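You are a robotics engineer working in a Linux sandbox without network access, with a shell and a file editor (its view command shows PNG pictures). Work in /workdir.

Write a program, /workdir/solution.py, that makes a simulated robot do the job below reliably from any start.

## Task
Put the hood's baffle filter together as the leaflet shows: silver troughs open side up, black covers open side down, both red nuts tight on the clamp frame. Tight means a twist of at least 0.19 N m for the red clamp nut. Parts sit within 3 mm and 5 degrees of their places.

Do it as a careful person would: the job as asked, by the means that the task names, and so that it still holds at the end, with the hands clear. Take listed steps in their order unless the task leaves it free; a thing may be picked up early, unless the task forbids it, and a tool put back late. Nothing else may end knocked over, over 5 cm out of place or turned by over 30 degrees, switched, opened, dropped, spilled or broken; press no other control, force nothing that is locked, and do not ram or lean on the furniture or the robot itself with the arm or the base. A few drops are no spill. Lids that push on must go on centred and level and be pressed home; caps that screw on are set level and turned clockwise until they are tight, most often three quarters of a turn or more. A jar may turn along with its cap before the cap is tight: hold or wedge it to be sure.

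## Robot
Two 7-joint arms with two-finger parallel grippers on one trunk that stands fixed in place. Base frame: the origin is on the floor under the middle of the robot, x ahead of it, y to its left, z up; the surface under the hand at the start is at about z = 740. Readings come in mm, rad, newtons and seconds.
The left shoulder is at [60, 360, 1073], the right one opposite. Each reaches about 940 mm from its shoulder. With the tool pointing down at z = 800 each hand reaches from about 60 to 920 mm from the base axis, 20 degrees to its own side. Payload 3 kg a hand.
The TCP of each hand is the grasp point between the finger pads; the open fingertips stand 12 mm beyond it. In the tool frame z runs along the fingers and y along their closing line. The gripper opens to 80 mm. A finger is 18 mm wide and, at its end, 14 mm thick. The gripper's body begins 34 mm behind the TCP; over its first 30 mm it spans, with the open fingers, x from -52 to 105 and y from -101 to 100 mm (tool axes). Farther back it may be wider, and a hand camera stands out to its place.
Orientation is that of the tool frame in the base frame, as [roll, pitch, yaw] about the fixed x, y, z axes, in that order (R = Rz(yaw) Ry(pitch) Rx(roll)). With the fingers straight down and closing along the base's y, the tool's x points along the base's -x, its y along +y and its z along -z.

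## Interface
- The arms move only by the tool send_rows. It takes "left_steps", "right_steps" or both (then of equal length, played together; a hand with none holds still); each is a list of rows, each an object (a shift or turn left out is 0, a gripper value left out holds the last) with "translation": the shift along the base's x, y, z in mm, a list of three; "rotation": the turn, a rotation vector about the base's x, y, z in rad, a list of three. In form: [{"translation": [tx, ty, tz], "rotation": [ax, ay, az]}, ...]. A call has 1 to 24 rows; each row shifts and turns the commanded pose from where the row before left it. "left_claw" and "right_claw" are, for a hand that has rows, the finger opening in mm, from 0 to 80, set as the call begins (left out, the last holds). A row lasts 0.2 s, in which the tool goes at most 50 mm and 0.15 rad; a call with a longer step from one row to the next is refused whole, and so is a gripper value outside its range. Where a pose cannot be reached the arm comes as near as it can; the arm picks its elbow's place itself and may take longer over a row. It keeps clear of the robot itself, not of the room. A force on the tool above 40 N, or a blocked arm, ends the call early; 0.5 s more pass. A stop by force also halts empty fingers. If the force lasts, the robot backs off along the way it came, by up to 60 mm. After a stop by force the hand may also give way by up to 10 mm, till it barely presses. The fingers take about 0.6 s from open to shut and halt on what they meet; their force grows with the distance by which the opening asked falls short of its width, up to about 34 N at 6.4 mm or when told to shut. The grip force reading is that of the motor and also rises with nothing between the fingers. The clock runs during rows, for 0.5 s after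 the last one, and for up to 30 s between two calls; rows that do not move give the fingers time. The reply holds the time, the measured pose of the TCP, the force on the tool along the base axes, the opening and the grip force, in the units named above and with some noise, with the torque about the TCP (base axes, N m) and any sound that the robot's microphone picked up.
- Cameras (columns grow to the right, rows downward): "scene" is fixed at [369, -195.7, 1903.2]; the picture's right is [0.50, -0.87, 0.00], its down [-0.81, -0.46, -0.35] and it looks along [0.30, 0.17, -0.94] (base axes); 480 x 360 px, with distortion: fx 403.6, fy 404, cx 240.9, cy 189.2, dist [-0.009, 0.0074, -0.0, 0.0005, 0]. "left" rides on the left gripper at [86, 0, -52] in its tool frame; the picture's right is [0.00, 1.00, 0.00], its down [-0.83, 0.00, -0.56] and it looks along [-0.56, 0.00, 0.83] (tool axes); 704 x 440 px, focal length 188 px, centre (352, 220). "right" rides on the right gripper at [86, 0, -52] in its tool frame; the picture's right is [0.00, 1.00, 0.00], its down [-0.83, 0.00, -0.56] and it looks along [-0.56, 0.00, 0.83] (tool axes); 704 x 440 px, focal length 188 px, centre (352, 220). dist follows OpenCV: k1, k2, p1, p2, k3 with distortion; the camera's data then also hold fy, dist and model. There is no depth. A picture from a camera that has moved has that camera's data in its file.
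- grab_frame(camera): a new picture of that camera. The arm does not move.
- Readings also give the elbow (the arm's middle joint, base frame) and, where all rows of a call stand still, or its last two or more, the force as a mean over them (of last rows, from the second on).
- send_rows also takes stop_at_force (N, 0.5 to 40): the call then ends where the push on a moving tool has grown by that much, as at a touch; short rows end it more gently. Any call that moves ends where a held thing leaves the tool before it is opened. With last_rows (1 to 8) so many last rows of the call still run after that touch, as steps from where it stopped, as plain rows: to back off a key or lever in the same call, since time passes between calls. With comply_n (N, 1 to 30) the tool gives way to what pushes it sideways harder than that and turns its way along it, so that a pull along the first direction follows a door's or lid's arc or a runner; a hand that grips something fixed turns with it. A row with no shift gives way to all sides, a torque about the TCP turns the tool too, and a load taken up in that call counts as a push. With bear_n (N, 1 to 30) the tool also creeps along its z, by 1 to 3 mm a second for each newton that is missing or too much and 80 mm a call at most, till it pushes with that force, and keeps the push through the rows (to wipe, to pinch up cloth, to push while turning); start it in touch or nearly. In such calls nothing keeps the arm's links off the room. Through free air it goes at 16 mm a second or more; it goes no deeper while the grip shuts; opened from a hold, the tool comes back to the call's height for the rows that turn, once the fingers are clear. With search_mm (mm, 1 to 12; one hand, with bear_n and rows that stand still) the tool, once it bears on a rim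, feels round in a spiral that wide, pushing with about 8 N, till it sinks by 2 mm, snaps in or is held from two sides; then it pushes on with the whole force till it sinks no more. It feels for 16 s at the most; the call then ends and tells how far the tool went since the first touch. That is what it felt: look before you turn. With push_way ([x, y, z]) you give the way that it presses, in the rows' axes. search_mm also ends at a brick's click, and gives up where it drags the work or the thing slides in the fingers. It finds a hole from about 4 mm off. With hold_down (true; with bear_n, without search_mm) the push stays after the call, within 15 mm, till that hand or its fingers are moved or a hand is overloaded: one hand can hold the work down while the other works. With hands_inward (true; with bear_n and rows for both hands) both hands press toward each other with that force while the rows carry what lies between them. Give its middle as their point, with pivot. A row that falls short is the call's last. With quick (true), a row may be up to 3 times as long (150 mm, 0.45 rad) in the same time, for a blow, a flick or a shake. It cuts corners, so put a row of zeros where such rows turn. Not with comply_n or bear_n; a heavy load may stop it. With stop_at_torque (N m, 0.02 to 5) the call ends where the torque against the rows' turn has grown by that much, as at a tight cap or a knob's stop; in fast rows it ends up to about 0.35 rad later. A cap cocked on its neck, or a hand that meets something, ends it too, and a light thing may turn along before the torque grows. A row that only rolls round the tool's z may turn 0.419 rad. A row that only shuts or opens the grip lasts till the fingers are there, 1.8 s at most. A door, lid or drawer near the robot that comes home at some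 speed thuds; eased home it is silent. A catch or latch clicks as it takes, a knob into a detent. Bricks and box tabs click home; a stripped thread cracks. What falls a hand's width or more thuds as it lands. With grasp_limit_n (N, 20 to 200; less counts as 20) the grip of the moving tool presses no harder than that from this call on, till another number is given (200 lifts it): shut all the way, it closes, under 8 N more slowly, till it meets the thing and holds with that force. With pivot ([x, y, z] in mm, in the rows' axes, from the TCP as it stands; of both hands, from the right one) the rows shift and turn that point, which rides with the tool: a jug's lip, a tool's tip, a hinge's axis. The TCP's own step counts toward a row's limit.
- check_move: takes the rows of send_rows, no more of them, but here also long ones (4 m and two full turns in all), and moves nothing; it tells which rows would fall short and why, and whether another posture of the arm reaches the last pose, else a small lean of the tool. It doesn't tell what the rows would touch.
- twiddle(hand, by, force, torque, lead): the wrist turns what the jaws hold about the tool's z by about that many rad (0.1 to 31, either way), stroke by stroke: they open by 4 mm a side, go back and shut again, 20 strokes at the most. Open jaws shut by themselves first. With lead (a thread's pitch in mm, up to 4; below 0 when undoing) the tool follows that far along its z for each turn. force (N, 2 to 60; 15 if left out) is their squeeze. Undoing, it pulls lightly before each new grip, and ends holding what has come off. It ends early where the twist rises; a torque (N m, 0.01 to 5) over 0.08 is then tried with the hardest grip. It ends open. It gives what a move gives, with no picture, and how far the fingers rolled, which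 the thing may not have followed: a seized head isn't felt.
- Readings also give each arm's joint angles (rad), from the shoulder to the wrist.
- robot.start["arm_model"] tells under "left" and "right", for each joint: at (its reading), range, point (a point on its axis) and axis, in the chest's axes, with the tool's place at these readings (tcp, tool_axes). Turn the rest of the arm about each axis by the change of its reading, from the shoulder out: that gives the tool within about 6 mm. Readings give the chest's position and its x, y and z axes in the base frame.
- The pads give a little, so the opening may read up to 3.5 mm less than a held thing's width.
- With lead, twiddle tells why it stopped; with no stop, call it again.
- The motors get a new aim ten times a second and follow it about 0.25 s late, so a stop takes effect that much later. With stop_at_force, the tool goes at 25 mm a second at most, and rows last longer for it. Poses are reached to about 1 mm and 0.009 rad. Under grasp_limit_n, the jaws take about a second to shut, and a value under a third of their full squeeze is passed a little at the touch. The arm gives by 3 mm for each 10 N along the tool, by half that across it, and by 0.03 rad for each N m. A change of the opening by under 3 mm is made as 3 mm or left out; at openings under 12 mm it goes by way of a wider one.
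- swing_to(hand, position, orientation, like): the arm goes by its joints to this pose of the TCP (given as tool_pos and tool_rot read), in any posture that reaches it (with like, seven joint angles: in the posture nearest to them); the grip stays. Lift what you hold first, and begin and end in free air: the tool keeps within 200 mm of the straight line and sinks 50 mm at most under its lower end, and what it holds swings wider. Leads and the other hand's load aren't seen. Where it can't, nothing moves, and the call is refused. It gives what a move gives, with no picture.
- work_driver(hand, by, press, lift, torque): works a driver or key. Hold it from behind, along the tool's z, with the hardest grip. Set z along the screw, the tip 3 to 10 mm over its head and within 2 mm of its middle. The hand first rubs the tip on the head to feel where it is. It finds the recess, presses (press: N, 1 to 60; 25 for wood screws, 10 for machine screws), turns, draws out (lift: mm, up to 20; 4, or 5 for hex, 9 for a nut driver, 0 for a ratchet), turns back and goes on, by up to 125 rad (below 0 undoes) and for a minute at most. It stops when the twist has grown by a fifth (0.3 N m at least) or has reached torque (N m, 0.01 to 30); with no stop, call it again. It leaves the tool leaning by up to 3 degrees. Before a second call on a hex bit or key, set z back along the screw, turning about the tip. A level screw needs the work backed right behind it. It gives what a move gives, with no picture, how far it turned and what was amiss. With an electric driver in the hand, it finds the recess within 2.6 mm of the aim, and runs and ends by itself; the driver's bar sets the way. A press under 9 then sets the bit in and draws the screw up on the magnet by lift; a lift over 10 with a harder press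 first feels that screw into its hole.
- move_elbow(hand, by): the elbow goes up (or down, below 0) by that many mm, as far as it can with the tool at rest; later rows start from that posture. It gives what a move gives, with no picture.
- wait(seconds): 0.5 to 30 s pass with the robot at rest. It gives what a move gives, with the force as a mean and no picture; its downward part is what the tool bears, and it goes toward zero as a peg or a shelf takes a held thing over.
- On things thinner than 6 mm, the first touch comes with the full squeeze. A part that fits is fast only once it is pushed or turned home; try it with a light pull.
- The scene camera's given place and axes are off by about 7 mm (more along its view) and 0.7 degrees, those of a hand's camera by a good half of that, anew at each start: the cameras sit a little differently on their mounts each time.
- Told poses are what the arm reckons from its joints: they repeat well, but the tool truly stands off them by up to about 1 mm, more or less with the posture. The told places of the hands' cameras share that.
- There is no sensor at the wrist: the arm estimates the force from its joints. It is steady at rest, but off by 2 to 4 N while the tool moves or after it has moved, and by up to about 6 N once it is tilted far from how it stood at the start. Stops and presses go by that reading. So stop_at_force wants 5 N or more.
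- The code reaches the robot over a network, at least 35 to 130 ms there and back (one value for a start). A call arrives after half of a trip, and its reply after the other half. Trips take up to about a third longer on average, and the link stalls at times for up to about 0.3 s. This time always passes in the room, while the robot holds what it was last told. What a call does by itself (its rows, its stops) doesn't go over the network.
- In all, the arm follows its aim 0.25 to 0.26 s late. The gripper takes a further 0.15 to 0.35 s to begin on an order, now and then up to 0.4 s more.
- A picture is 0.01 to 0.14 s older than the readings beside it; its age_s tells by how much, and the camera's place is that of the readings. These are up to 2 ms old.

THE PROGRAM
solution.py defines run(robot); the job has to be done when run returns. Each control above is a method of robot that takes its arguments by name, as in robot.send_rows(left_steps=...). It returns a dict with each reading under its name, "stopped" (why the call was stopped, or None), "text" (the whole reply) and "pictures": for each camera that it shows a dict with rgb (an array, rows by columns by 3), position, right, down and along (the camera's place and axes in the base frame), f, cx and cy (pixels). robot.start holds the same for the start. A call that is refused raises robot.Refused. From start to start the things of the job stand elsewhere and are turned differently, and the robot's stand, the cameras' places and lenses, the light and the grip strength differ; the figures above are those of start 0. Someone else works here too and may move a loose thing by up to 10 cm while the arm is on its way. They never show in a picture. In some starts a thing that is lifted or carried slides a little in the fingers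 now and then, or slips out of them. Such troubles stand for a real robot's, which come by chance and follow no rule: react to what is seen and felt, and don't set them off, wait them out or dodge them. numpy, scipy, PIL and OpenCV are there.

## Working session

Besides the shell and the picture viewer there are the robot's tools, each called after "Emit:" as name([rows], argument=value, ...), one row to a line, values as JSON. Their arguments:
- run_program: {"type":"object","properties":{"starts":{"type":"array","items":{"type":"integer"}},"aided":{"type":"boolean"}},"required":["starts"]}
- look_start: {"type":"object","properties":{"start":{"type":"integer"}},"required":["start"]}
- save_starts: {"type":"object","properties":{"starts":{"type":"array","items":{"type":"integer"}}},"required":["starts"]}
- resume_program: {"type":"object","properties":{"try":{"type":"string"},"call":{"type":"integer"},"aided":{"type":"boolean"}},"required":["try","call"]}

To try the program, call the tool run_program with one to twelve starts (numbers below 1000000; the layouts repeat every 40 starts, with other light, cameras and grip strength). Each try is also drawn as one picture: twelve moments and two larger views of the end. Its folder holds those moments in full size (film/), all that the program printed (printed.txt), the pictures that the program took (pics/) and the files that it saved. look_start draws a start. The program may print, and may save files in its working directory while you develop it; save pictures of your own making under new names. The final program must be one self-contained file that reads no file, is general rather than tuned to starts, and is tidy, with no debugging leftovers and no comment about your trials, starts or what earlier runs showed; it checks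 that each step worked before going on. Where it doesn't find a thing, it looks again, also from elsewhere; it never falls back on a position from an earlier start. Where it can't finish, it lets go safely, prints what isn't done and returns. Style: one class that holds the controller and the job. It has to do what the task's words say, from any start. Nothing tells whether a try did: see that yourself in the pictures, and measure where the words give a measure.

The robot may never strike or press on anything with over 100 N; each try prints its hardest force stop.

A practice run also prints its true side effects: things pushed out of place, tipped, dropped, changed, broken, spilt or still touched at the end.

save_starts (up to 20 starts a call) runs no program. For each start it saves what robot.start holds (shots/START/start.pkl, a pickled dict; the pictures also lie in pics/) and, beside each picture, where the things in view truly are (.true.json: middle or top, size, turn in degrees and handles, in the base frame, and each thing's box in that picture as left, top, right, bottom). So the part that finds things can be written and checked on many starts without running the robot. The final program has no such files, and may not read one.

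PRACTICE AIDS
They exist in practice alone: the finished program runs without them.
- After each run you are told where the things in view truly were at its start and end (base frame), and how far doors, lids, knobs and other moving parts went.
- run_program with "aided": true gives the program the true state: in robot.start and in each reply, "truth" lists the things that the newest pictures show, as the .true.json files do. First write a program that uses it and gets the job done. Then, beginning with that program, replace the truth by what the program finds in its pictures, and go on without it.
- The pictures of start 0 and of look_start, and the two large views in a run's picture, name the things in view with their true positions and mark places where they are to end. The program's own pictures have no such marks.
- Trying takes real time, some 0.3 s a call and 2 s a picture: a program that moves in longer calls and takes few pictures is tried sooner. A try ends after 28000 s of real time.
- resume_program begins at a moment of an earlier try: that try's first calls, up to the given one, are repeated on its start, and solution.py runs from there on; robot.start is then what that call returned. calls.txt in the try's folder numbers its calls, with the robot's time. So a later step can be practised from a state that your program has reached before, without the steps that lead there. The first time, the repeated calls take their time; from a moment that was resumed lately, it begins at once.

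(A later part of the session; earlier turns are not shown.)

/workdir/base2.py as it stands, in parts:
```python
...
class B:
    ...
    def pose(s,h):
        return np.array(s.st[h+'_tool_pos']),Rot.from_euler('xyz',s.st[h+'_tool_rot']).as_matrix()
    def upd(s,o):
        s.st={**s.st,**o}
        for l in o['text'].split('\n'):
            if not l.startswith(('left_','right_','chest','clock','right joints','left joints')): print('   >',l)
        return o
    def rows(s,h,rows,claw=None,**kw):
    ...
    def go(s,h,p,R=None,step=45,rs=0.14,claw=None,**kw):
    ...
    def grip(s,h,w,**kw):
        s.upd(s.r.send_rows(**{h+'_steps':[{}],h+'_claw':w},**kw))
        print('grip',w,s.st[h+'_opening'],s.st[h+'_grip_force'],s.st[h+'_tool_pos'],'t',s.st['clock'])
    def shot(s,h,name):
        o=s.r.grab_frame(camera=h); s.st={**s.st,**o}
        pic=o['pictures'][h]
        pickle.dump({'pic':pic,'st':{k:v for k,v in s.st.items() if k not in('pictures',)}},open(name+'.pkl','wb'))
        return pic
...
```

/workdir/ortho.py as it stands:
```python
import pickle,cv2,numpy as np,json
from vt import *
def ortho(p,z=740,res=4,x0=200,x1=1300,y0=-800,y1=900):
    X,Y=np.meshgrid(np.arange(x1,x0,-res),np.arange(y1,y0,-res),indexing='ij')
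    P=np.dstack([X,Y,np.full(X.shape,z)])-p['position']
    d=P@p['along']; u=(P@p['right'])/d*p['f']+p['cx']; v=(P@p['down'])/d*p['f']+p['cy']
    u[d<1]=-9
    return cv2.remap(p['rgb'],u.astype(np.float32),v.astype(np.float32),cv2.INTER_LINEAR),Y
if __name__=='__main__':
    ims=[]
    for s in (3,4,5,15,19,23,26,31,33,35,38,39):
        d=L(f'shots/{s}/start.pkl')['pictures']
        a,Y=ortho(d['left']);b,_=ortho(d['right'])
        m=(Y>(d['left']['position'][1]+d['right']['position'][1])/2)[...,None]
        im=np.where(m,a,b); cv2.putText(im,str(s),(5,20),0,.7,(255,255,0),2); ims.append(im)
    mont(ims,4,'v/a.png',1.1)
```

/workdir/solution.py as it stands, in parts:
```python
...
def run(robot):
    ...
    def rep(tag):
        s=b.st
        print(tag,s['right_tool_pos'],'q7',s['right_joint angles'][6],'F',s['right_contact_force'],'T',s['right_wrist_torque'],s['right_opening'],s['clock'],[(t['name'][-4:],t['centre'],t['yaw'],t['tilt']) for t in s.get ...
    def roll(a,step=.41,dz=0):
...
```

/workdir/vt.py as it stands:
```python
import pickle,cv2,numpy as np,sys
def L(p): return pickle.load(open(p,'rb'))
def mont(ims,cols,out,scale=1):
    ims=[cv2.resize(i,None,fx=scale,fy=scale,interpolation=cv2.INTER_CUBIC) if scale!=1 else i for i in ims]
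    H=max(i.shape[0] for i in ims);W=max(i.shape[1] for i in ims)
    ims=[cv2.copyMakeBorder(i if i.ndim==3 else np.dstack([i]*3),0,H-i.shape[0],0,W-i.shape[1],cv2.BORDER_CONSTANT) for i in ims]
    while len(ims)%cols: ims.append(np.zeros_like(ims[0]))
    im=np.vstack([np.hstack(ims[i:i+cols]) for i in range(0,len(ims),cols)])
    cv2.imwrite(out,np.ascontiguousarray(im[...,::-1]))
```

```bash
cd /workdir; grep -v "stops so far" runs/012_start0/printed.txt | cut -c1-250
```

```text
wind [674.5, -71.3, 799.5] q7 -2.855 F [-1.3, 0.9, -0.4] T [-0.17, 0.0, 0.11] 25.2 34.7 [('rame', [686.0, 39.0, 760.0], 84.0, 0), (' nut', [675.0, -71.0, 794.0], 55.0, 0)]
right go [674.2 -71.7 799. ] err [-0.1 -0.8  0. ] [ 5. -2. -3.] F [-1.3, 1.0, 0.2] 25.2 34.2 t 35.6
above [674.1, -72.5, 799.0] q7 -2.854 F [-1.3, 1.0, 0.2] T [-0.15, -0.01, 0.09] 25.2 35.6 [('rame', [686.0, 39.0, 760.0], 84.0, 0), (' nut', [675.0, -71.0, 793.0], 55.0, 0)]
press [674.4, -72.1, 787.6] q7 -2.848 F [-3.1, -1.3, 5.9] T [-0.08, 0.03, 0.27] 25.2 38.0 [('rame', [686.0, 39.0, 760.0], 84.0, 0), (' nut', [675.0, -72.0, 782.0], 55.0, 0)]
turn0 [674.8, -72.5, 786.9] q7 1.761 F [-1.2, -1.7, 4.9] T [-0.12, 0.07, 0.17] 25.2 42.5 [('rame', [686.0, 39.0, 760.0], 84.0, 0), (' nut', [675.0, -72.0, 781.0], 117.0, 0)]
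grip 38 38.2 0.1 [674.8, -72.6, 786.8] t 44.3
back [674.1, -72.2, 785.2] q7 -2.836 F [-0.7, 0.9, 0.7] T [-0.14, -0.07, 0.12] 38.2 47.8 [('rame', [686.0, 39.0, 760.0], 84.0, 0), (' nut', [675.0, -72.0, 781.0], 117.0, 0)]
right go [674.2 -71.7 785.2] err [-0.2  0.9 -1.5] [3. 1. 3.] F [-0.7, 0.0, 0.4] 38.2 0.1 t 48.7
grip 0 25.1 33.9 [674.1, -71.2, 783.7] t 50.0
turn1 [674.3, -71.4, 782.9] q7 1.775 F [-1.3, -2.5, 5.2] T [-0.1, -0.1, 0.19] 25.1 54.2 [('rame', [686.0, 39.0, 760.0], 84.0, 0), (' nut', [674.0, -71.0, 780.0], 179.0, 0)]
grip 38 38.2 0.1 [674.3, -71.5, 782.8] t 56.1
back [673.2, -70.9, 780.7] q7 -2.81 F [-2.1, -0.9, 0.1] T [0.08, -0.15, 0.06] 38.2 59.5 [('rame', [686.0, 39.0, 760.0], 84.0, 0), (' nut', [674.0, -71.0, 780.0], 179.0, 0)]
right go [674.2 -71.7 780.7] err [-0.5  0.6 -0.3] [ 6. -1.  6.] F [-3.3, -1.1, 3.5] 38.2 0.0 t 60.4
grip 0 25.4 34.0 [674.4, -71.1, 780.6] t 61.6
turn2 [673.9, -71.6, 780.5] q7 1.794 F [-5.1, -0.3, 6.2] T [-0.17, -0.09, 0.23] 25.4 65.9 [('rame', [687.0, 39.0, 760.0], 83.0, 0), (' nut', [674.0, -71.0, 779.0], -122.0, 0)]
grip 38 38.4 0.0 [673.7, -71.9, 780.5] t 67.8
back [673.4, -70.6, 780.3] q7 -2.798 F [0.5, 2.0, 3.8] T [-0.05, -0.05, 0.11] 38.4 71.3 [('rame', [684.0, 36.0, 760.0], 83.0, 0), (' nut', [670.0, -74.0, 779.0], -123.0, 0)]
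right go [674.2 -71.7 780.3] err [-0.8  1.1  0. ] [ 3. -4. 19.] F [-2.0, 1.8, 5.3] 38.4 0.1 t 72.1
grip 0 25.4 33.6 [674.0, -71.1, 780.5] t 73.2
turn3 [676.0, -71.1, 780.3] q7 1.81 F [0.0, 0.2, 6.1] T [-0.07, 0.14, 0.11] 25.0 77.5 [('rame', [693.0, 33.0, 760.0], 81.0, 0), (' nut', [676.0, -76.0, 779.0], -67.0, 0)]
grip 38 37.9 0.2 [675.9, -71.2, 780.3] t 79.3
   > stopped in row 3 (right hand): the force on the tool passed its limit at 40 N (the readings are from after the stop); the commanded pose is now the measured one
back [673.4, -69.3, 780.4] q7 1.227 F [-0.7, -0.5, 1.4] T [-0.05, 0.0, 0.1] 37.8 80.6 [('rame', [693.0, 33.0, 760.0], 81.0, 0), (' nut', [676.0, -76.0, 779.0], -67.0, 0)]
right go [674.2 -71.7 780.4] err [0.7 0.8 0. ] [ 1. -1. -2.] F [0.0, -0.2, 0.4] 37.9 0.1 t 81.5
grip 0 24.5 33.9 [674.8, -71.3, 780.6] t 82.7
   > right hand out of reach, approached as far as the arm can: row 4 (row 4: joint 7 at its end (1 is at the shoulder); short by 0.0 mm and 0.279 rad)
   > stopped in row 4 (right hand): the force on the tool passed its limit at 46 N (the readings are from after the stop); the commanded pose is now the measured one
turn4 [668.6, -66.7, 780.7] q7 2.087 F [-3.2, 3.9, -0.6] T [-0.19, -0.02, 0.25] 24.4 84.4 [('rame', [690.0, 35.0, 760.0], 79.0, 0), (' nut', [669.0, -74.0, 778.0], -130.0, 0)]
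grip 38 38.4 0.2 [672.4, -69.4, 780.6] t 85.8
back [672.1, -69.2, 780.4] q7 -2.512 F [-2.1, -0.5, 0.1] T [0.01, -0.14, 0.07] 38.4 89.3 [('rame', [690.0, 34.0, 760.0], 79.0, 0), (' nut', [670.0, -75.0, 778.0], -94.0, 0)]
right go [674.2 -71.7 780.4] err [0.3 0.2 0. ] [ 4.  3. -1.] F [-2.1, 1.5, 0.4] 38.4 0.0 t 90.2
grip 0 25.0 34.0 [674.7, -72.4, 780.7] t 91.5
turn5 [675.5, -71.4, 780.6] q7 2.093 F [1.7, 0.1, 2.2] T [0.13, -0.06, 0.06] 24.7 95.7 [('rame', [695.0, 33.0, 760.0], 79.0, 0), (' nut', [673.0, -76.0, 778.0], -35.0, 0)]
   > stopped in row 1 (right hand): the force on the tool passed its limit at 40 N (the readings are from after the stop); the commanded pose is now the measured one
grip 38 37.7 0.1 [675.8, -71.7, 780.6] t 97.0
   > stopped in row 3 (right hand): the force on the tool passed its limit at 40 N (the readings are from after the stop); the commanded pose is now the measured one
back [675.3, -72.0, 780.8] q7 1.641 F [-0.3, 0.3, -0.3] T [-0.06, 0.2, 0.12] 30.7 98.2 [('rame', [695.0, 33.0, 760.0], 79.0, 0), (' nut', [673.0, -76.0, 778.0], -36.0, 0)]
right go [674.2 -71.7 780.8] err [0.8 0.5 0.1] [-1.  2. -1.] F [-0.3, 0.9, -0.7] 30.7 0.1 t 99.0
grip 0 25.0 33.8 [674.1, -71.6, 781.1] t 100.1
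   > right hand out of reach, approached as far as the arm can: row 2 (row 2: joint 7 at its end (1 is at the shoulder); short by 0.0 mm and 0.122 rad)
   > stopped in row 3 (right hand): the force on the tool passed its limit at 41 N (the readings are from after the stop); the commanded pose is now the measured one
turn6 [673.0, -70.1, 780.5] q7 2.087 F [-2.2, 0.8, 1.9] T [0.02, 0.1, 0.13] 24.7 101.4 [('rame', [695.0, 34.0, 760.0], 77.0, 0), (' nut', [671.0, -74.0, 778.0], -71.0, 0)]
grip 38 37.6 0.2 [673.0, -70.1, 780.6] t 102.7
back [672.8, -70.2, 780.2] q7 -2.569 F [-1.7, -0.4, -0.7] T [0.02, -0.1, 0.07] 37.7 106.1 [('rame', [695.0, 34.0, 760.0], 77.0, 0), (' nut', [670.0, -74.0, 778.0], -71.0, 0)]
right go [674.2 -71.7 780.2] err [-0.3 -0.7  0.3] [ 3. -2.  1.] F [-1.8, 0.1, -1.1] 37.7 0.1 t 107.0
grip 0 24.8 34.1 [673.9, -72.9, 780.6] t 108.3
   > stopped in row 13 (right hand): the force on the tool passed its limit at 40 N (the readings are from after the stop); the commanded pose is now the measured one
turn7 [673.3, -72.9, 780.5] q7 2.075 F [0.0, 1.6, 0.4] T [-0.11, 0.07, 0.13] 24.6 112.9 [('rame', [715.0, 25.0, 760.0], 67.0, 0), (' nut', [671.0, -77.0, 777.0], -12.0, 0)]
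grip 38 37.6 0.1 [673.2, -73.1, 780.5] t 114.1
back [673.5, -72.8, 780.5] q7 -2.529 F [1.5, 0.5, 0.3] T [0.02, 0.4, 0.07] 37.6 117.5 [('rame', [715.0, 25.0, 760.0], 67.0, 0), (' nut', [671.0, -77.0, 777.0], -11.0, 0)]
right go [674.2 -71.7 780.5] err [-0.2  0.5  0. ] [-2. -4. -2.] F [1.6, -0.2, 0.3] 37.6 0.1 t 118.4
grip 0 24.7 33.8 [674.4, -72.1, 780.4] t 119.6
turn8 [675.4, -71.9, 780.4] q7 2.096 F [0.6, 0.8, 3.6] T [-0.12, 0.15, 0.05] 24.7 123.9 [('rame', [722.0, 26.0, 760.0], 64.0, 0), (' nut', [674.0, -74.0, 776.0], 47.0, 0)]
grip 38 37.7 0.1 [675.3, -71.9, 780.4] t 125.8
   > stopped in row 12 (right hand): the force on the tool passed its limit at 40 N (the readings are from after the stop); the commanded pose is now the measured one
back [674.3, -71.7, 780.5] q7 -1.485 F [-1.6, 0.6, 0.7] T [-0.07, 0.06, 0.05] 37.6 128.7 [('rame', [714.0, 11.0, 760.0], 68.0, 0), (' nut', [671.0, -91.0, 776.0], 56.0, 0)]
right go [674.2 -71.7 780.5] err [ 0.4 -0.1  0. ] [ 0. -0. -3.] F [-1.4, 0.6, -0.4] 37.7 0.5 t 129.7
grip 0 0.0 26.8 [674.5, -71.4, 780.7] t 131.0
```

View /workdir/runs/012_start0/film.png

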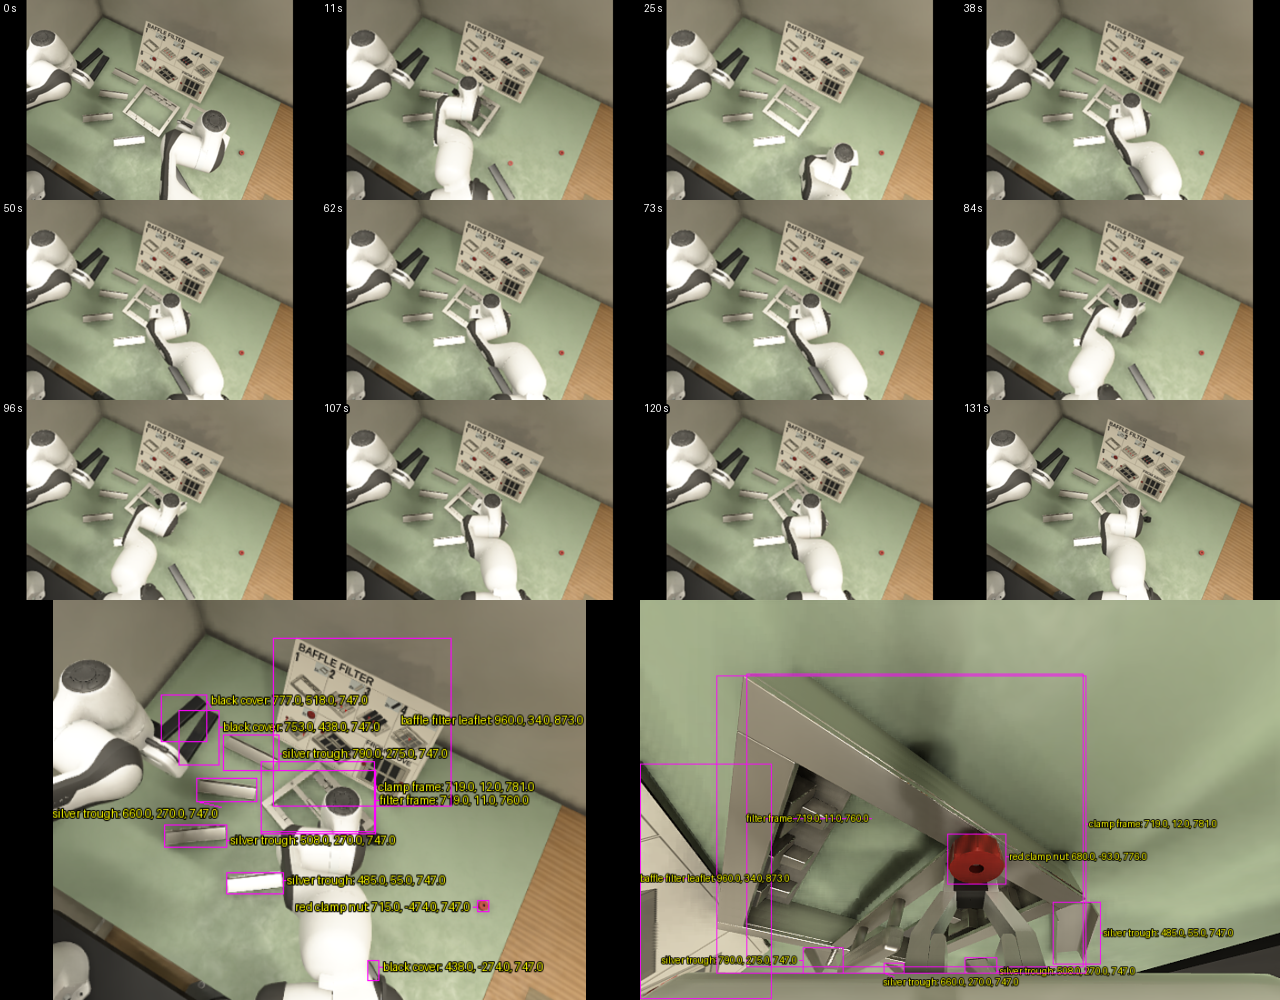

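```bash
cd /workdir; sed -i "s/if not l.startswith(('left_',/if not l.startswith(('stops so far','left_',/" base2.py; cat base2.py > solution.py; cat >> solution.py <<'EOF'
def run(robot):
    b=B(robot); h='right'; Z=np.array([0,0,1.]); O=np.zeros(3)
    def rep(tag):
        s=b.st
        print(tag,s['right_tool_pos'],'q7',s['right_joint angles'][6],'F',s['right_contact_force'],'T',s['right_wrist_torque'],s['right_opening'],s['clock'],[(t['name'][-4:],t['centre'],t['yaw'],t['tilt']) for t in s.get('truth',[]) if t['name'] in('filter frame','red clamp nut') and t['centre'][1]>-200])
    def roll(a,step=.41,dz=0):
        n=int(np.ceil(abs(a)/step)); return [(Z*dz/n,-Z*a/n)]*n
    q=b.st['right_joint angles'][6]
    b.rows(h,roll(-3.3-q)); rep('wind')
    b.go(h,[674.2,-71.7,795]); rep('above')
    b.rows(h,[(O,O)]*6,bear_n=5); rep('press'); b.shot(h,'a1')
    z=b.pose(h)[0][2]
    b.rows(h,roll(5.2),bear_n=5); rep('turn')
    for k in range(8):
        z=max(z-.7,784.5)
        b.grip(h,38); rep('open')
        b.aim[h]=b.pose(h)
        b.go(h,[674.2,-71.7,z]); b.shot(h,'b%d'%k)
        b.rows(h,roll(-5.2)+[(O,O)]); rep('back')
        b.grip(h,0)
        if b.st['right_opening']<20: break
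        b.rows(h,roll(5.2)); rep('turn%d'%k)
    b.grip(h,38); b.shot(h,'e')
    b.rows(h,roll(-5.2)+[(O,O)]); rep('back')
EOF
```

```text
(no output)
```

Emit:
resume_program(try="011_start0", call=33, aided=true)

```text
start 0: the program ran to its end; ended at 133 s after 56 calls; force stops 0; side effects: none; picture: runs/013_start0/film.png
truly, at the start (base frame, mm): filter frame middle [686.0, 39.0, 760.0], turned 84.0 degrees; silver trough middle [508.0, 270.0, 747.0], turned 36.0 degrees; silver trough middle [485.0, 55.0, 747.0], turned 36.0 degrees; silver trough middle [660.0, 270.0, 747.0], turned 22.0 degrees; silver trough middle [790.0, 275.0, 747.0], turned 1.0 degrees; black cover middle [753.0, 438.0, 747.0], turned -87.0 degrees; black cover middle [777.0, 518.0, 747.0], turned 78.0 degrees; black cover middle [438.0, -274.0, 747.0], turned 150.0 degrees; clamp frame middle [734.0, -244.0, 756.0], turned -90.0 degrees; red clamp nut middle [541.0, -271.0, 747.0], turned -146.0 degrees; red clamp nut middle [715.0, -474.0, 747.0], turned 133.0 degrees
truly, at the end (base frame, mm): filter frame middle [720.0, 31.0, 760.0], turned 65.0 degrees; silver trough middle [508.0, 270.0, 747.0], turned 36.0 degrees; silver trough middle [485.0, 55.0, 747.0], turned 36.0 degrees; silver trough middle [660.0, 270.0, 747.0], turned 22.0 degrees; silver trough middle [790.0, 275.0, 747.0], turned 1.0 degrees; black cover middle [753.0, 438.0, 747.0], turned -87.0 degrees; black cover middle [777.0, 518.0, 747.0], turned 78.0 degrees; black cover middle [438.0, -274.0, 747.0], turned 150.0 degrees; clamp frame middle [720.0, 31.0, 781.0], turned -115.0 degrees; red clamp nut middle [674.0, -70.0, 776.0], turned -7.0 degrees; red clamp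 nut middle [715.0, -474.0, 747.0], turned 133.0 degrees; baffle filter leaflet middle [956.0, 35.0, 873.0], turned -91.0 degrees
.1, -71.8, 784.9] q7 1.679 F [-1.5, -1.9, 0.7] T [0.14, 0.06, 0.03] 24.8 95.2 [('rame', [686.0, 38.0, 760.0], 84.0, 0), (' nut', [674.0, -72.0, 777.0], 73.0, 0)]
grip 38 37.8 0.0 [674.7, -71.1, 786.1] t 96.4
open [674.7, -71.1, 786.1] q7 1.674 F [0.0, 0.7, 0.8] T [0.01, -0.02, 0.06] 37.8 96.4 [('rame', [686.0, 38.0, 760.0], 84.0, 0), (' nut', [674.0, -72.0, 777.0], 74.0, 0)]
right go [674.2 -71.7 785. ] err [-0.5 -0.3 -0.1] [-0.  1.  0.] F [0.3, 0.4, 1.9] 37.8 0.1 t 97.3
back [674.3, -71.7, 784.2] q7 -2.918 F [-0.6, 0.0, -1.1] T [0.03, 0.0, 0.06] 37.8 101.0 [('rame', [686.0, 38.0, 760.0], 84.0, 0), (' nut', [674.0, -72.0, 777.0], 74.0, 0)]
grip 0 24.7 34.2 [674.3, -71.8, 784.2] t 102.4
turn5 [673.8, -72.2, 783.8] q7 1.67 F [-0.4, 1.6, -1.4] T [-0.12, -0.02, 0.11] 24.6 106.5 [('rame', [686.0, 38.0, 760.0], 84.0, 0), (' nut', [674.0, -72.0, 776.0], 137.0, 0)]
grip 38 37.6 0.0 [673.5, -72.3, 784.8] t 108.2
open [673.5, -72.3, 784.8] q7 1.67 F [-0.8, 1.8, 0.2] T [-0.17, -0.06, 0.13] 37.6 108.2 [('rame', [686.0, 38.0, 760.0], 84.0, 0), (' nut', [674.0, -72.0, 776.0], 137.0, 0)]
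right go [674.2 -71.7 784.5] err [ 0.3  0.  -0.9] [0. 0. 0.] F [-0.5, 0.8, 1.0] 37.6 0.1 t 109.1
back [674.4, -72.2, 783.6] q7 -2.923 F [0.3, 0.3, -0.2] T [0.06, 0.2, 0.12] 37.6 112.8 [('rame', [686.0, 38.0, 760.0], 84.0, 0), (' nut', [674.0, -72.0, 776.0], 137.0, 0)]
grip 0 24.6 33.9 [674.9, -71.2, 784.8] t 114.1
turn6 [674.4, -71.1, 784.2] q7 1.672 F [0.9, 0.2, 0.4] T [-0.02, 0.25, 0.42] 25.1 117.4 [('rame', [704.0, 39.0, 760.0], 74.0, 0), (' nut', [674.0, -67.0, 776.0], 4.0, 0)]
grip 38 38.2 0.1 [674.4, -71.1, 784.2] t 118.7
open [674.4, -71.1, 784.2] q7 1.681 F [0.8, 0.6, 0.2] T [0.01, 0.14, 0.1] 38.2 118.7 [('rame', [704.0, 39.0, 760.0], 74.0, 0), (' nut', [674.0, -67.0, 776.0], 4.0, 0)]
right go [674.2 -71.7 784.5] err [ 0.2  0.6 -0.3] [0. 0. 0.] F [0.8, 0.6, 0.2] 38.2 0.1 t 119.5
back [674.4, -71.5, 784.5] q7 -2.916 F [-0.7, 1.1, 0.7] T [-0.12, -0.01, 0.03] 38.2 123.1 [('rame', [704.0, 39.0, 760.0], 74.0, 0), (' nut', [674.0, -67.0, 776.0], 4.0, 0)]
grip 0 25.1 34.0 [674.1, -70.7, 784.7] t 124.4
turn7 [673.5, -72.2, 784.6] q7 1.665 F [-2.2, 0.1, 0.6] T [0.11, -0.12, 0.42] 24.7 127.7 [('rame', [720.0, 31.0, 760.0], 66.0, 0), (' nut', [674.0, -70.0, 776.0], -7.0, 0)]
grip 38 37.6 0.0 [674.8, -72.0, 784.7] t 128.9
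back [674.5, -72.2, 784.3] q7 -2.915 F [-0.3, 1.4, 1.0] T [-0.1, 0.12, 0.04] 37.6 132.6 [('rame', [720.0, 31.0, 760.0], 65.0, 0), (' nut', [674.0, -70.0, 776.0], -7.0, 0)]
```

```bash
cd /workdir; grep -v "^grip\|^right go" runs/013_start0/printed.txt | cut -c1-250; tail -2 runs/013_start0/calls.txt
```

```text
wind [674.4, -70.8, 799.3] q7 -2.937 F [-1.1, 0.8, -0.4] T [-0.14, 0.0, 0.12] 25.2 34.7 [('rame', [686.0, 39.0, 760.0], 84.0, 0), (' nut', [675.0, -71.0, 793.0], 60.0, 0)]
above [674.4, -72.3, 794.9] q7 -2.946 F [-1.2, 1.9, 1.1] T [-0.21, -0.08, 0.1] 25.2 35.6 [('rame', [686.0, 39.0, 760.0], 84.0, 0), (' nut', [675.0, -72.0, 789.0], 61.0, 0)]
press [674.6, -72.2, 789.2] q7 -2.944 F [-0.7, 0.0, 0.7] T [-0.03, -0.04, 0.2] 25.2 37.5 [('rame', [686.0, 38.0, 760.0], 84.0, 0), (' nut', [675.0, -72.0, 783.0], 61.0, 0)]
turn [674.6, -72.9, 786.9] q7 1.674 F [-2.9, -1.0, 4.0] T [-0.26, 0.03, 0.16] 25.2 41.9 [('rame', [686.0, 38.0, 760.0], 84.0, 0), (' nut', [675.0, -72.0, 781.0], 122.0, 0)]
open [674.7, -72.9, 786.9] q7 1.677 F [-1.0, 1.8, 0.7] T [-0.27, 0.01, 0.16] 38.2 43.6 [('rame', [686.0, 38.0, 760.0], 84.0, 0), (' nut', [675.0, -72.0, 781.0], 122.0, 0)]
back [673.7, -70.9, 785.9] q7 -2.927 F [-0.9, -0.8, 0.0] T [0.1, 0.03, 0.14] 38.2 48.2 [('rame', [686.0, 38.0, 760.0], 84.0, 0), (' nut', [675.0, -72.0, 781.0], 122.0, 0)]
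turn0 [674.1, -71.6, 785.5] q7 1.667 F [-1.8, -0.8, -0.5] T [0.01, -0.1, -0.05] 25.2 52.7 [('rame', [686.0, 39.0, 760.0], 84.0, 0), (' nut', [674.0, -72.0, 780.0], -176.0, 0)]
open [673.3, -70.6, 786.7] q7 1.669 F [-1.0, 0.3, 0.6] T [-0.04, -0.08, -0.01] 38.2 53.9 [('rame', [685.0, 39.0, 760.0], 84.0, 0), (' nut', [674.0, -71.0, 780.0], -176.0, 0)]
back [675.0, -72.0, 787.6] q7 -2.927 F [-0.5, 1.5, 0.3] T [-0.12, 0.11, 0.1] 38.2 58.5 [('rame', [685.0, 39.0, 760.0], 84.0, 0), (' nut', [674.0, -71.0, 780.0], -176.0, 0)]
turn1 [675.0, -72.0, 786.9] q7 1.667 F [0.1, -0.5, 0.4] T [0.01, 0.14, 0.02] 25.1 63.0 [('rame', [686.0, 38.0, 760.0], 84.0, 0), (' nut', [675.0, -73.0, 779.0], -114.0, 0)]
open [675.0, -72.0, 786.9] q7 1.665 F [-0.1, 0.1, -0.7] T [-0.02, 0.05, -0.01] 38.2 64.1 [('rame', [686.0, 38.0, 760.0], 84.0, 0), (' nut', [675.0, -73.0, 779.0], -114.0, 0)]
back [674.1, -71.9, 788.0] q7 -2.915 F [-0.6, -0.2, 0.1] T [0.1, 0.05, 0.09] 38.2 68.6 [('rame', [686.0, 38.0, 760.0], 84.0, 0), (' nut', [675.0, -73.0, 779.0], -114.0, 0)]
turn2 [674.4, -72.0, 787.1] q7 1.674 F [0.5, -0.8, -1.1] T [0.12, 0.08, 0.07] 25.1 73.2 [('rame', [686.0, 39.0, 760.0], 84.0, 0), (' nut', [674.0, -72.0, 779.0], -51.0, 0)]
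open [674.0, -71.4, 787.4] q7 1.676 F [-0.2, -1.4, 0.1] T [0.23, -0.02, 0.09] 38.2 74.5 [('rame', [686.0, 39.0, 760.0], 84.0, 0), (' nut', [674.0, -72.0, 779.0], -51.0, 0)]
back [674.4, -72.1, 786.1] q7 -2.92 F [-0.2, 1.3, 1.3] T [-0.14, 0.01, 0.19] 38.2 79.0 [('rame', [686.0, 39.0, 760.0], 84.0, 0), (' nut', [674.0, -72.0, 779.0], -51.0, 0)]
turn3 [674.0, -72.3, 785.7] q7 1.677 F [-0.8, 0.2, 1.3] T [0.01, -0.03, 0.13] 25.0 84.2 [('rame', [686.0, 38.0, 760.0], 84.0, 0), (' nut', [674.0, -72.0, 778.0], 11.0, 0)]
open [674.1, -72.4, 786.4] q7 1.677 F [-1.1, 0.5, 1.0] T [0.0, 0.05, 0.15] 38.0 86.0 [('rame', [686.0, 38.0, 760.0], 84.0, 0), (' nut', [674.0, -72.0, 778.0], 11.0, 0)]
back [674.2, -71.6, 785.6] q7 -2.918 F [-1.4, 1.0, -0.4] T [0.03, 0.06, 0.11] 38.0 90.5 [('rame', [686.0, 38.0, 760.0], 84.0, 0), (' nut', [674.0, -72.0, 778.0], 11.0, 0)]
turn4 [674.1, -71.8, 784.9] q7 1.679 F [-1.5, -1.9, 0.7] T [0.14, 0.06, 0.03] 24.8 95.2 [('rame', [686.0, 38.0, 760.0], 84.0, 0), (' nut', [674.0, -72.0, 777.0], 73.0, 0)]
open [674.7, -71.1, 786.1] q7 1.674 F [0.0, 0.7, 0.8] T [0.01, -0.02, 0.06] 37.8 96.4 [('rame', [686.0, 38.0, 760.0], 84.0, 0), (' nut', [674.0, -72.0, 777.0], 74.0, 0)]
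back [674.3, -71.7, 784.2] q7 -2.918 F [-0.6, 0.0, -1.1] T [0.03, 0.0, 0.06] 37.8 101.0 [('rame', [686.0, 38.0, 760.0], 84.0, 0), (' nut', [674.0, -72.0, 777.0], 74.0, 0)]
turn5 [673.8, -72.2, 783.8] q7 1.67 F [-0.4, 1.6, -1.4] T [-0.12, -0.02, 0.11] 24.6 106.5 [('rame', [686.0, 38.0, 760.0], 84.0, 0), (' nut', [674.0, -72.0, 776.0], 137.0, 0)]
open [673.5, -72.3, 784.8] q7 1.67 F [-0.8, 1.8, 0.2] T [-0.17, -0.06, 0.13] 37.6 108.2 [('rame', [686.0, 38.0, 760.0], 84.0, 0), (' nut', [674.0, -72.0, 776.0], 137.0, 0)]
back [674.4, -72.2, 783.6] q7 -2.923 F [0.3, 0.3, -0.2] T [0.06, 0.2, 0.12] 37.6 112.8 [('rame', [686.0, 38.0, 760.0], 84.0, 0), (' nut', [674.0, -72.0, 776.0], 137.0, 0)]
turn6 [674.4, -71.1, 784.2] q7 1.672 F [0.9, 0.2, 0.4] T [-0.02, 0.25, 0.42] 25.1 117.4 [('rame', [704.0, 39.0, 760.0], 74.0, 0), (' nut', [674.0, -67.0, 776.0], 4.0, 0)]
open [674.4, -71.1, 784.2] q7 1.681 F [0.8, 0.6, 0.2] T [0.01, 0.14, 0.1] 38.2 118.7 [('rame', [704.0, 39.0, 760.0], 74.0, 0), (' nut', [674.0, -67.0, 776.0], 4.0, 0)]
back [674.4, -71.5, 784.5] q7 -2.916 F [-0.7, 1.1, 0.7] T [-0.12, -0.01, 0.03] 38.2 123.1 [('rame', [704.0, 39.0, 760.0], 74.0, 0), (' nut', [674.0, -67.0, 776.0], 4.0, 0)]
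turn7 [673.5, -72.2, 784.6] q7 1.665 F [-2.2, 0.1, 0.6] T [0.11, -0.12, 0.42] 24.7 127.7 [('rame', [720.0, 31.0, 760.0], 66.0, 0), (' nut', [674.0, -70.0, 776.0], -7.0, 0)]
back [674.5, -72.2, 784.3] q7 -2.915 F [-0.3, 1.4, 1.0] T [-0.1, 0.12, 0.04] 37.6 132.6 [('rame', [720.0, 31.0, 760.0], 65.0, 0), (' nut', [674.0, -70.0, 776.0], -7.0, 0)]
88 129.1 s grab_frame
89 132.6 s send_rows
```

```bash
cd /workdir; grep -n "114.1 s" runs/013_start0/calls.txt; cat base2.py > solution.py; cat >> solution.py <<'EOF'
def run(robot):
    b=B(robot); h='right'; Z=np.array([0,0,1.]); O=np.zeros(3)
    def rep(tag):
        s=b.st
        print(tag,s['right_tool_pos'],'yaw',round(np.degrees(s['right_tool_rot'][2]),1),'F',s['right_contact_force'],'T',s['right_wrist_torque'],s['right_opening'],s['clock'],[(t['name'][-4:],t['centre'],t['yaw'],t['tilt']) for t in s.get('truth',[]) if t['name'] in('filter frame','red clamp nut') and t['centre'][1]>-200])
    def roll(a,step=.41,dz=0):
        n=int(np.ceil(abs(a)/step)); return [(Z*dz/n,-Z*a/n)]*n
    b.shot(h,'x'); rep('s')
    for k in range(26):
        b.rows(h,roll(.15)); rep('t%d'%k)
    b.grip(h,38); rep('o')
EOF
```

```text
79:79 114.1 s send_rows
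```

Emit:
resume_program(try="013_start0", call=79, aided=true)

```text
start 0: the program ran to its end; ended at 138 s after 28 calls; force stops 0; side effects: none; picture: runs/014_start0/film.png
truly, at the start (base frame, mm): filter frame middle [686.0, 39.0, 760.0], turned 84.0 degrees; silver trough middle [508.0, 270.0, 747.0], turned 36.0 degrees; silver trough middle [485.0, 55.0, 747.0], turned 36.0 degrees; silver trough middle [660.0, 270.0, 747.0], turned 22.0 degrees; silver trough middle [790.0, 275.0, 747.0], turned 1.0 degrees; black cover middle [753.0, 438.0, 747.0], turned -87.0 degrees; black cover middle [777.0, 518.0, 747.0], turned 78.0 degrees; black cover middle [438.0, -274.0, 747.0], turned 150.0 degrees; clamp frame middle [734.0, -244.0, 756.0], turned -90.0 degrees; red clamp nut middle [541.0, -271.0, 747.0], turned -146.0 degrees; red clamp nut middle [715.0, -474.0, 747.0], turned 133.0 degrees
truly, at the end (base frame, mm): filter frame middle [699.0, 37.0, 760.0], turned 78.0 degrees; silver trough middle [508.0, 270.0, 747.0], turned 36.0 degrees; silver trough middle [485.0, 55.0, 747.0], turned 36.0 degrees; silver trough middle [660.0, 270.0, 747.0], turned 22.0 degrees; silver trough middle [790.0, 275.0, 747.0], turned 1.0 degrees; black cover middle [753.0, 438.0, 747.0], turned -87.0 degrees; black cover middle [777.0, 518.0, 747.0], turned 78.0 degrees; black cover middle [438.0, -274.0, 747.0], turned 150.0 degrees; clamp frame middle [699.0, 37.0, 781.0], turned -102.0 degrees; red clamp nut middle [675.0, -72.0, 776.0], turned 11.0 degrees; red clamp nut middle [715.0, -474.0, 747.0], turned 133.0 degrees; baffle filter leaflet middle [950.0, 36.0, 873.0], turned -90.0 degrees
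 [674.0, -69.0, 776.0], 28.0, 0)]
t13 [673.7, -71.2, 784.5] yaw -86.3 F [0.6, 0.2, -0.2] T [0.01, 0.56, 0.3] 24.6 126.2 [('rame', [687.0, 41.0, 760.0], 83.0, 0), (' nut', [674.0, -69.0, 776.0], 21.0, 0)]
t14 [673.7, -70.9, 784.5] yaw -94.8 F [-3.5, 2.5, 0.5] T [-0.09, -0.1, 0.37] 25.0 127.1 [('rame', [690.0, 42.0, 760.0], 82.0, 0), (' nut', [674.0, -68.0, 776.0], 17.0, 0)]
t15 [674.0, -71.3, 784.4] yaw -103.5 F [-3.1, -1.1, 0.4] T [-0.01, 0.1, 0.29] 25.2 127.9 [('rame', [691.0, 41.0, 760.0], 82.0, 0), (' nut', [675.0, -69.0, 776.0], 17.0, 0)]
t16 [674.4, -71.0, 784.4] yaw -112.4 F [-1.9, -0.9, -1.8] T [0.07, 0.01, 0.26] 24.8 128.8 [('rame', [691.0, 41.0, 760.0], 82.0, 0), (' nut', [676.0, -69.0, 776.0], 17.0, 0)]
t17 [674.0, -70.8, 784.4] yaw -120.6 F [-3.5, 3.2, 0.2] T [-0.27, -0.06, 0.43] 24.6 129.7 [('rame', [691.0, 41.0, 760.0], 82.0, 0), (' nut', [676.0, -69.0, 776.0], 17.0, 0)]
t18 [673.8, -71.0, 784.4] yaw -129.2 F [-2.2, -0.5, 0.0] T [0.08, 0.11, 0.47] 25.1 130.6 [('rame', [692.0, 41.0, 760.0], 81.0, 0), (' nut', [676.0, -69.0, 776.0], 16.0, 0)]
t19 [673.8, -71.3, 784.4] yaw -138.1 F [-1.0, 0.1, -0.5] T [-0.05, -0.16, 0.21] 25.1 131.4 [('rame', [693.0, 41.0, 760.0], 81.0, 0), (' nut', [676.0, -69.0, 776.0], 15.0, 0)]
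t20 [673.6, -70.8, 784.4] yaw -146.9 F [-1.7, 1.4, 0.0] T [-0.14, 0.03, 0.13] 24.6 132.3 [('rame', [693.0, 41.0, 760.0], 81.0, 0), (' nut', [676.0, -69.0, 776.0], 15.0, 0)]
t21 [674.6, -71.5, 784.3] yaw -155.1 F [-0.7, 0.7, 1.2] T [0.08, 0.18, 0.41] 24.7 133.2 [('rame', [696.0, 39.0, 760.0], 80.0, 0), (' nut', [677.0, -70.0, 776.0], 14.0, 0)]
t22 [674.2, -71.0, 784.3] yaw -163.8 F [-1.3, 0.1, 0.5] T [-0.06, 0.08, 0.46] 25.1 134.1 [('rame', [697.0, 39.0, 760.0], 79.0, 0), (' nut', [676.0, -70.0, 776.0], 13.0, 0)]
t23 [673.9, -71.0, 784.2] yaw -172.5 F [-0.2, 1.3, -0.9] T [0.06, 0.04, 0.35] 25.0 135.0 [('rame', [697.0, 39.0, 760.0], 79.0, 0), (' nut', [676.0, -70.0, 776.0], 13.0, 0)]
t24 [674.0, -70.9, 784.2] yaw 179.1 F [-1.5, 1.8, 0.2] T [-0.27, -0.03, 0.4] 24.6 135.8 [('rame', [697.0, 38.0, 760.0], 79.0, 0), (' nut', [677.0, -71.0, 776.0], 13.0, 0)]
t25 [674.1, -71.7, 784.3] yaw 170.7 F [-3.9, 0.3, 0.6] T [-0.16, -0.06, 0.51] 24.7 136.7 [('rame', [699.0, 37.0, 760.0], 78.0, 0), (' nut', [676.0, -72.0, 776.0], 11.0, 0)]
grip 38 37.7 0.0 [674.2, -71.7, 784.3] t 137.9
o [674.2, -71.7, 784.3] yaw 170.1 F [-1.9, -0.2, -0.2] T [-0.04, -0.1, 0.05] 37.7 137.9 [('rame', [699.0, 37.0, 760.0], 78.0, 0), (' nut', [675.0, -72.0, 776.0], 11.0, 0)]
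```

```bash
cd /workdir; grep -v "^grip\|^right go" runs/014_start0/printed.txt | cut -c1-250; cat base2.py > solution.py; cat >> solution.py <<'EOF'
def run(robot):
    b=B(robot); h='right'; Z=np.array([0,0,1.]); O=np.zeros(3)
    def rep(tag):
        s=b.st
        print(tag,s['right_tool_pos'],'yaw',round(np.degrees(s['right_tool_rot'][2]),1),'F',s['right_contact_force'],'T',s['right_wrist_torque'],s['right_opening'],s['clock'],[(t['name'][-4:],t['centre'],t['yaw'],t['tilt']) for t in s.get('truth',[]) if t['name'] in('filter frame','red clamp nut') and t['centre'][1]>-200])
    b.shot(h,'x'); rep('s')
    for k in range(2):
        o=b.upd(robot.twiddle(hand=h,by=8,force=20,torque=.3,lead=.8)); rep('tw'); print(o['stopped'],[k for k in o if not k.startswith(('left','right'))])
EOF
```

```text
s [675.0, -71.1, 784.6] yaw 33.4 F [1.9, -1.9, 1.5] T [-0.03, 0.0, 0.03] 24.6 114.1 [('rame', [686.0, 38.0, 760.0], 84.0, 0), (' nut', [673.0, -72.0, 776.0], 137.0, 0)]
t0 [674.9, -71.3, 784.5] yaw 24.9 F [-0.3, -0.2, 2.4] T [-0.09, 0.11, -0.01] 24.6 115.1 [('rame', [685.0, 38.0, 760.0], 84.0, 0), (' nut', [673.0, -72.0, 776.0], 129.0, 0)]
t1 [675.0, -71.6, 784.5] yaw 16.1 F [0.3, -1.0, 0.1] T [-0.05, 0.05, -0.01] 24.6 116.0 [('rame', [685.0, 38.0, 760.0], 84.0, 0), (' nut', [673.0, -72.0, 776.0], 120.0, 0)]
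t2 [674.9, -71.9, 784.7] yaw 7.6 F [1.1, -0.7, 0.4] T [-0.2, 0.1, 0.08] 24.6 116.8 [('rame', [685.0, 38.0, 760.0], 84.0, 0), (' nut', [673.0, -72.0, 776.0], 111.0, 0)]
t3 [674.1, -71.4, 784.6] yaw -1.1 F [1.3, -2.4, 0.2] T [0.19, 0.29, 0.06] 24.6 117.7 [('rame', [685.0, 39.0, 760.0], 83.0, 0), (' nut', [672.0, -71.0, 776.0], 103.0, 0)]
t4 [674.6, -71.3, 784.5] yaw -9.8 F [-1.6, -1.8, 1.5] T [-0.15, 0.08, 0.18] 24.6 118.5 [('rame', [685.0, 39.0, 760.0], 84.0, 0), (' nut', [673.0, -71.0, 776.0], 94.0, 0)]
t5 [674.5, -71.6, 784.5] yaw -18.0 F [-1.6, -0.3, 0.7] T [-0.21, 0.03, -0.01] 24.6 119.4 [('rame', [685.0, 39.0, 760.0], 84.0, 0), (' nut', [673.0, -71.0, 776.0], 86.0, 0)]
t6 [674.4, -71.9, 784.5] yaw -26.6 F [-1.1, 0.5, -0.4] T [-0.28, 0.0, 0.18] 24.6 120.2 [('rame', [685.0, 39.0, 760.0], 84.0, 0), (' nut', [673.0, -71.0, 776.0], 77.0, 0)]
t7 [674.1, -72.2, 784.6] yaw -35.2 F [-0.6, -1.7, 1.4] T [-0.08, 0.0, 0.09] 24.6 121.1 [('rame', [685.0, 39.0, 760.0], 84.0, 0), (' nut', [673.0, -71.0, 776.0], 69.0, 0)]
t8 [674.1, -72.0, 784.5] yaw -43.9 F [-0.8, 0.1, 1.8] T [-0.12, 0.0, 0.09] 24.6 122.0 [('rame', [686.0, 40.0, 760.0], 84.0, 0), (' nut', [673.0, -71.0, 776.0], 60.0, 0)]
t9 [674.9, -71.6, 784.6] yaw -52.3 F [-1.8, -1.5, 0.5] T [0.01, -0.02, 0.11] 24.6 122.8 [('rame', [686.0, 40.0, 760.0], 84.0, 0), (' nut', [674.0, -70.0, 776.0], 52.0, 0)]
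t10 [674.1, -71.3, 784.5] yaw -60.8 F [-2.5, -3.0, 1.9] T [0.14, -0.12, 0.29] 24.6 123.7 [('rame', [686.0, 41.0, 760.0], 83.0, 0), (' nut', [673.0, -70.0, 776.0], 43.0, 0)]
t11 [673.7, -71.4, 784.5] yaw -69.3 F [-0.5, 0.5, -0.8] T [0.04, -0.22, 0.29] 24.6 124.5 [('rame', [686.0, 41.0, 760.0], 83.0, 0), (' nut', [673.0, -70.0, 776.0], 35.0, 0)]
t12 [673.7, -71.4, 784.5] yaw -77.6 F [-3.4, -0.9, 1.2] T [-0.15, 0.0, 0.44] 24.6 125.4 [('rame', [686.0, 41.0, 760.0], 83.0, 0), (' nut', [674.0, -69.0, 776.0], 28.0, 0)]
t13 [673.7, -71.2, 784.5] yaw -86.3 F [0.6, 0.2, -0.2] T [0.01, 0.56, 0.3] 24.6 126.2 [('rame', [687.0, 41.0, 760.0], 83.0, 0), (' nut', [674.0, -69.0, 776.0], 21.0, 0)]
t14 [673.7, -70.9, 784.5] yaw -94.8 F [-3.5, 2.5, 0.5] T [-0.09, -0.1, 0.37] 25.0 127.1 [('rame', [690.0, 42.0, 760.0], 82.0, 0), (' nut', [674.0, -68.0, 776.0], 17.0, 0)]
t15 [674.0, -71.3, 784.4] yaw -103.5 F [-3.1, -1.1, 0.4] T [-0.01, 0.1, 0.29] 25.2 127.9 [('rame', [691.0, 41.0, 760.0], 82.0, 0), (' nut', [675.0, -69.0, 776.0], 17.0, 0)]
t16 [674.4, -71.0, 784.4] yaw -112.4 F [-1.9, -0.9, -1.8] T [0.07, 0.01, 0.26] 24.8 128.8 [('rame', [691.0, 41.0, 760.0], 82.0, 0), (' nut', [676.0, -69.0, 776.0], 17.0, 0)]
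t17 [674.0, -70.8, 784.4] yaw -120.6 F [-3.5, 3.2, 0.2] T [-0.27, -0.06, 0.43] 24.6 129.7 [('rame', [691.0, 41.0, 760.0], 82.0, 0), (' nut', [676.0, -69.0, 776.0], 17.0, 0)]
t18 [673.8, -71.0, 784.4] yaw -129.2 F [-2.2, -0.5, 0.0] T [0.08, 0.11, 0.47] 25.1 130.6 [('rame', [692.0, 41.0, 760.0], 81.0, 0), (' nut', [676.0, -69.0, 776.0], 16.0, 0)]
t19 [673.8, -71.3, 784.4] yaw -138.1 F [-1.0, 0.1, -0.5] T [-0.05, -0.16, 0.21] 25.1 131.4 [('rame', [693.0, 41.0, 760.0], 81.0, 0), (' nut', [676.0, -69.0, 776.0], 15.0, 0)]
t20 [673.6, -70.8, 784.4] yaw -146.9 F [-1.7, 1.4, 0.0] T [-0.14, 0.03, 0.13] 24.6 132.3 [('rame', [693.0, 41.0, 760.0], 81.0, 0), (' nut', [676.0, -69.0, 776.0], 15.0, 0)]
t21 [674.6, -71.5, 784.3] yaw -155.1 F [-0.7, 0.7, 1.2] T [0.08, 0.18, 0.41] 24.7 133.2 [('rame', [696.0, 39.0, 760.0], 80.0, 0), (' nut', [677.0, -70.0, 776.0], 14.0, 0)]
t22 [674.2, -71.0, 784.3] yaw -163.8 F [-1.3, 0.1, 0.5] T [-0.06, 0.08, 0.46] 25.1 134.1 [('rame', [697.0, 39.0, 760.0], 79.0, 0), (' nut', [676.0, -70.0, 776.0], 13.0, 0)]
t23 [673.9, -71.0, 784.2] yaw -172.5 F [-0.2, 1.3, -0.9] T [0.06, 0.04, 0.35] 25.0 135.0 [('rame', [697.0, 39.0, 760.0], 79.0, 0), (' nut', [676.0, -70.0, 776.0], 13.0, 0)]
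t24 [674.0, -70.9, 784.2] yaw 179.1 F [-1.5, 1.8, 0.2] T [-0.27, -0.03, 0.4] 24.6 135.8 [('rame', [697.0, 38.0, 760.0], 79.0, 0), (' nut', [677.0, -71.0, 776.0], 13.0, 0)]
t25 [674.1, -71.7, 784.3] yaw 170.7 F [-3.9, 0.3, 0.6] T [-0.16, -0.06, 0.51] 24.7 136.7 [('rame', [699.0, 37.0, 760.0], 78.0, 0), (' nut', [676.0, -72.0, 776.0], 11.0, 0)]
o [674.2, -71.7, 784.3] yaw 170.1 F [-1.9, -0.2, -0.2] T [-0.04, -0.1, 0.05] 37.7 137.9 [('rame', [699.0, 37.0, 760.0], 78.0, 0), (' nut', [675.0, -72.0, 776.0], 11.0, 0)]
```

Emit:
resume_program(try="013_start0", call=79, aided=true)

```text
start 0: the program ran to its end; ended at 161 s after 3 calls; force stops 0; side effects: none; picture: runs/015_start0/film.png
truly, at the start (base frame, mm): filter frame middle [686.0, 39.0, 760.0], turned 84.0 degrees; silver trough middle [508.0, 270.0, 747.0], turned 36.0 degrees; silver trough middle [485.0, 55.0, 747.0], turned 36.0 degrees; silver trough middle [660.0, 270.0, 747.0], turned 22.0 degrees; silver trough middle [790.0, 275.0, 747.0], turned 1.0 degrees; black cover middle [753.0, 438.0, 747.0], turned -87.0 degrees; black cover middle [777.0, 518.0, 747.0], turned 78.0 degrees; black cover middle [438.0, -274.0, 747.0], turned 150.0 degrees; clamp frame middle [734.0, -244.0, 756.0], turned -90.0 degrees; red clamp nut middle [541.0, -271.0, 747.0], turned -146.0 degrees; red clamp nut middle [715.0, -474.0, 747.0], turned 133.0 degrees
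truly, at the end (base frame, mm): filter frame middle [687.0, 40.0, 760.0], turned 81.0 degrees; silver trough middle [508.0, 270.0, 747.0], turned 36.0 degrees; silver trough middle [485.0, 55.0, 747.0], turned 36.0 degrees; silver trough middle [660.0, 270.0, 747.0], turned 22.0 degrees; silver trough middle [790.0, 275.0, 747.0], turned 1.0 degrees; black cover middle [753.0, 438.0, 747.0], turned -87.0 degrees; black cover middle [777.0, 518.0, 747.0], turned 78.0 degrees; black cover middle [438.0, -274.0, 747.0], turned 150.0 degrees; clamp frame middle [687.0, 40.0, 781.0], turned -99.0 degrees; red clamp nut middle [670.0, -70.0, 776.0], turned 23.0 degrees; red clamp nut middle [715.0, -474.0, 747.0], turned 133.0 degrees; baffle filter leaflet middle [950.0, 36.0, 873.0], turned -90.0 degrees
s [675.0, -71.1, 784.6] yaw 33.4 F [1.9, -1.9, 1.5] T [-0.03, 0.0, 0.03] 24.6 114.1 [('rame', [686.0, 38.0, 760.0], 84.0, 0), (' nut', [673.0, -72.0, 776.0], 137.0, 0)]
   > fingers rolled: 1.536
   > strokes: 3
   > stopped: the twist at the wrist rose to the torque asked for
tw [672.7, -72.1, 784.4] yaw -17.7 F [0.2, 1.4, 0.3] T [-0.14, 0.14, 0.1] 38.8 129.0 [('rame', [685.0, 38.0, 760.0], 83.0, 0), (' nut', [673.0, -72.0, 776.0], 29.0, 0)]
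the twist at the wrist rose to the torque asked for ['stopped', 'text', 'clock', 'chest position', 'chest axes', 'fingers rolled', 'strokes', 'truth', 'pictures']
   > fingers rolled: 5.864
   > strokes: 4
   > stopped: the twist at the wrist rose to the torque asked for
tw [669.1, -71.8, 784.6] yaw -113.8 F [0.1, 0.6, -0.1] T [0.03, 0.15, 0.03] 38.8 160.6 [('rame', [687.0, 40.0, 760.0], 81.0, 0), (' nut', [670.0, -70.0, 776.0], 23.0, 0)]
the twist at the wrist rose to the torque asked for ['stopped', 'text', 'clock', 'chest position', 'chest axes', 'fingers rolled', 'strokes', 'truth', 'pictures']
```

```bash
cd /workdir; python3 - <<'EOF'
from ortho import *
ims=[]
for s in (3,10,15,24,31,38):
    d=L(f'shots/{s}/start.pkl')['pictures']
    a,Y=ortho(d['left'],747,2,300,1100,-650,800);b,_=ortho(d['right'],747,2,300,1100,-650,800)
    m=(Y>(d['left']['position'][1]+d['right']['position'][1])/2)[...,None]
    im=np.where(m,a,b); cv2.putText(im,str(s),(5,20),0,.7,(255,255,0),2); ims.append(im)
mont(ims,2,'v/a.png',1)
EOF
```

```text
(no output)
```

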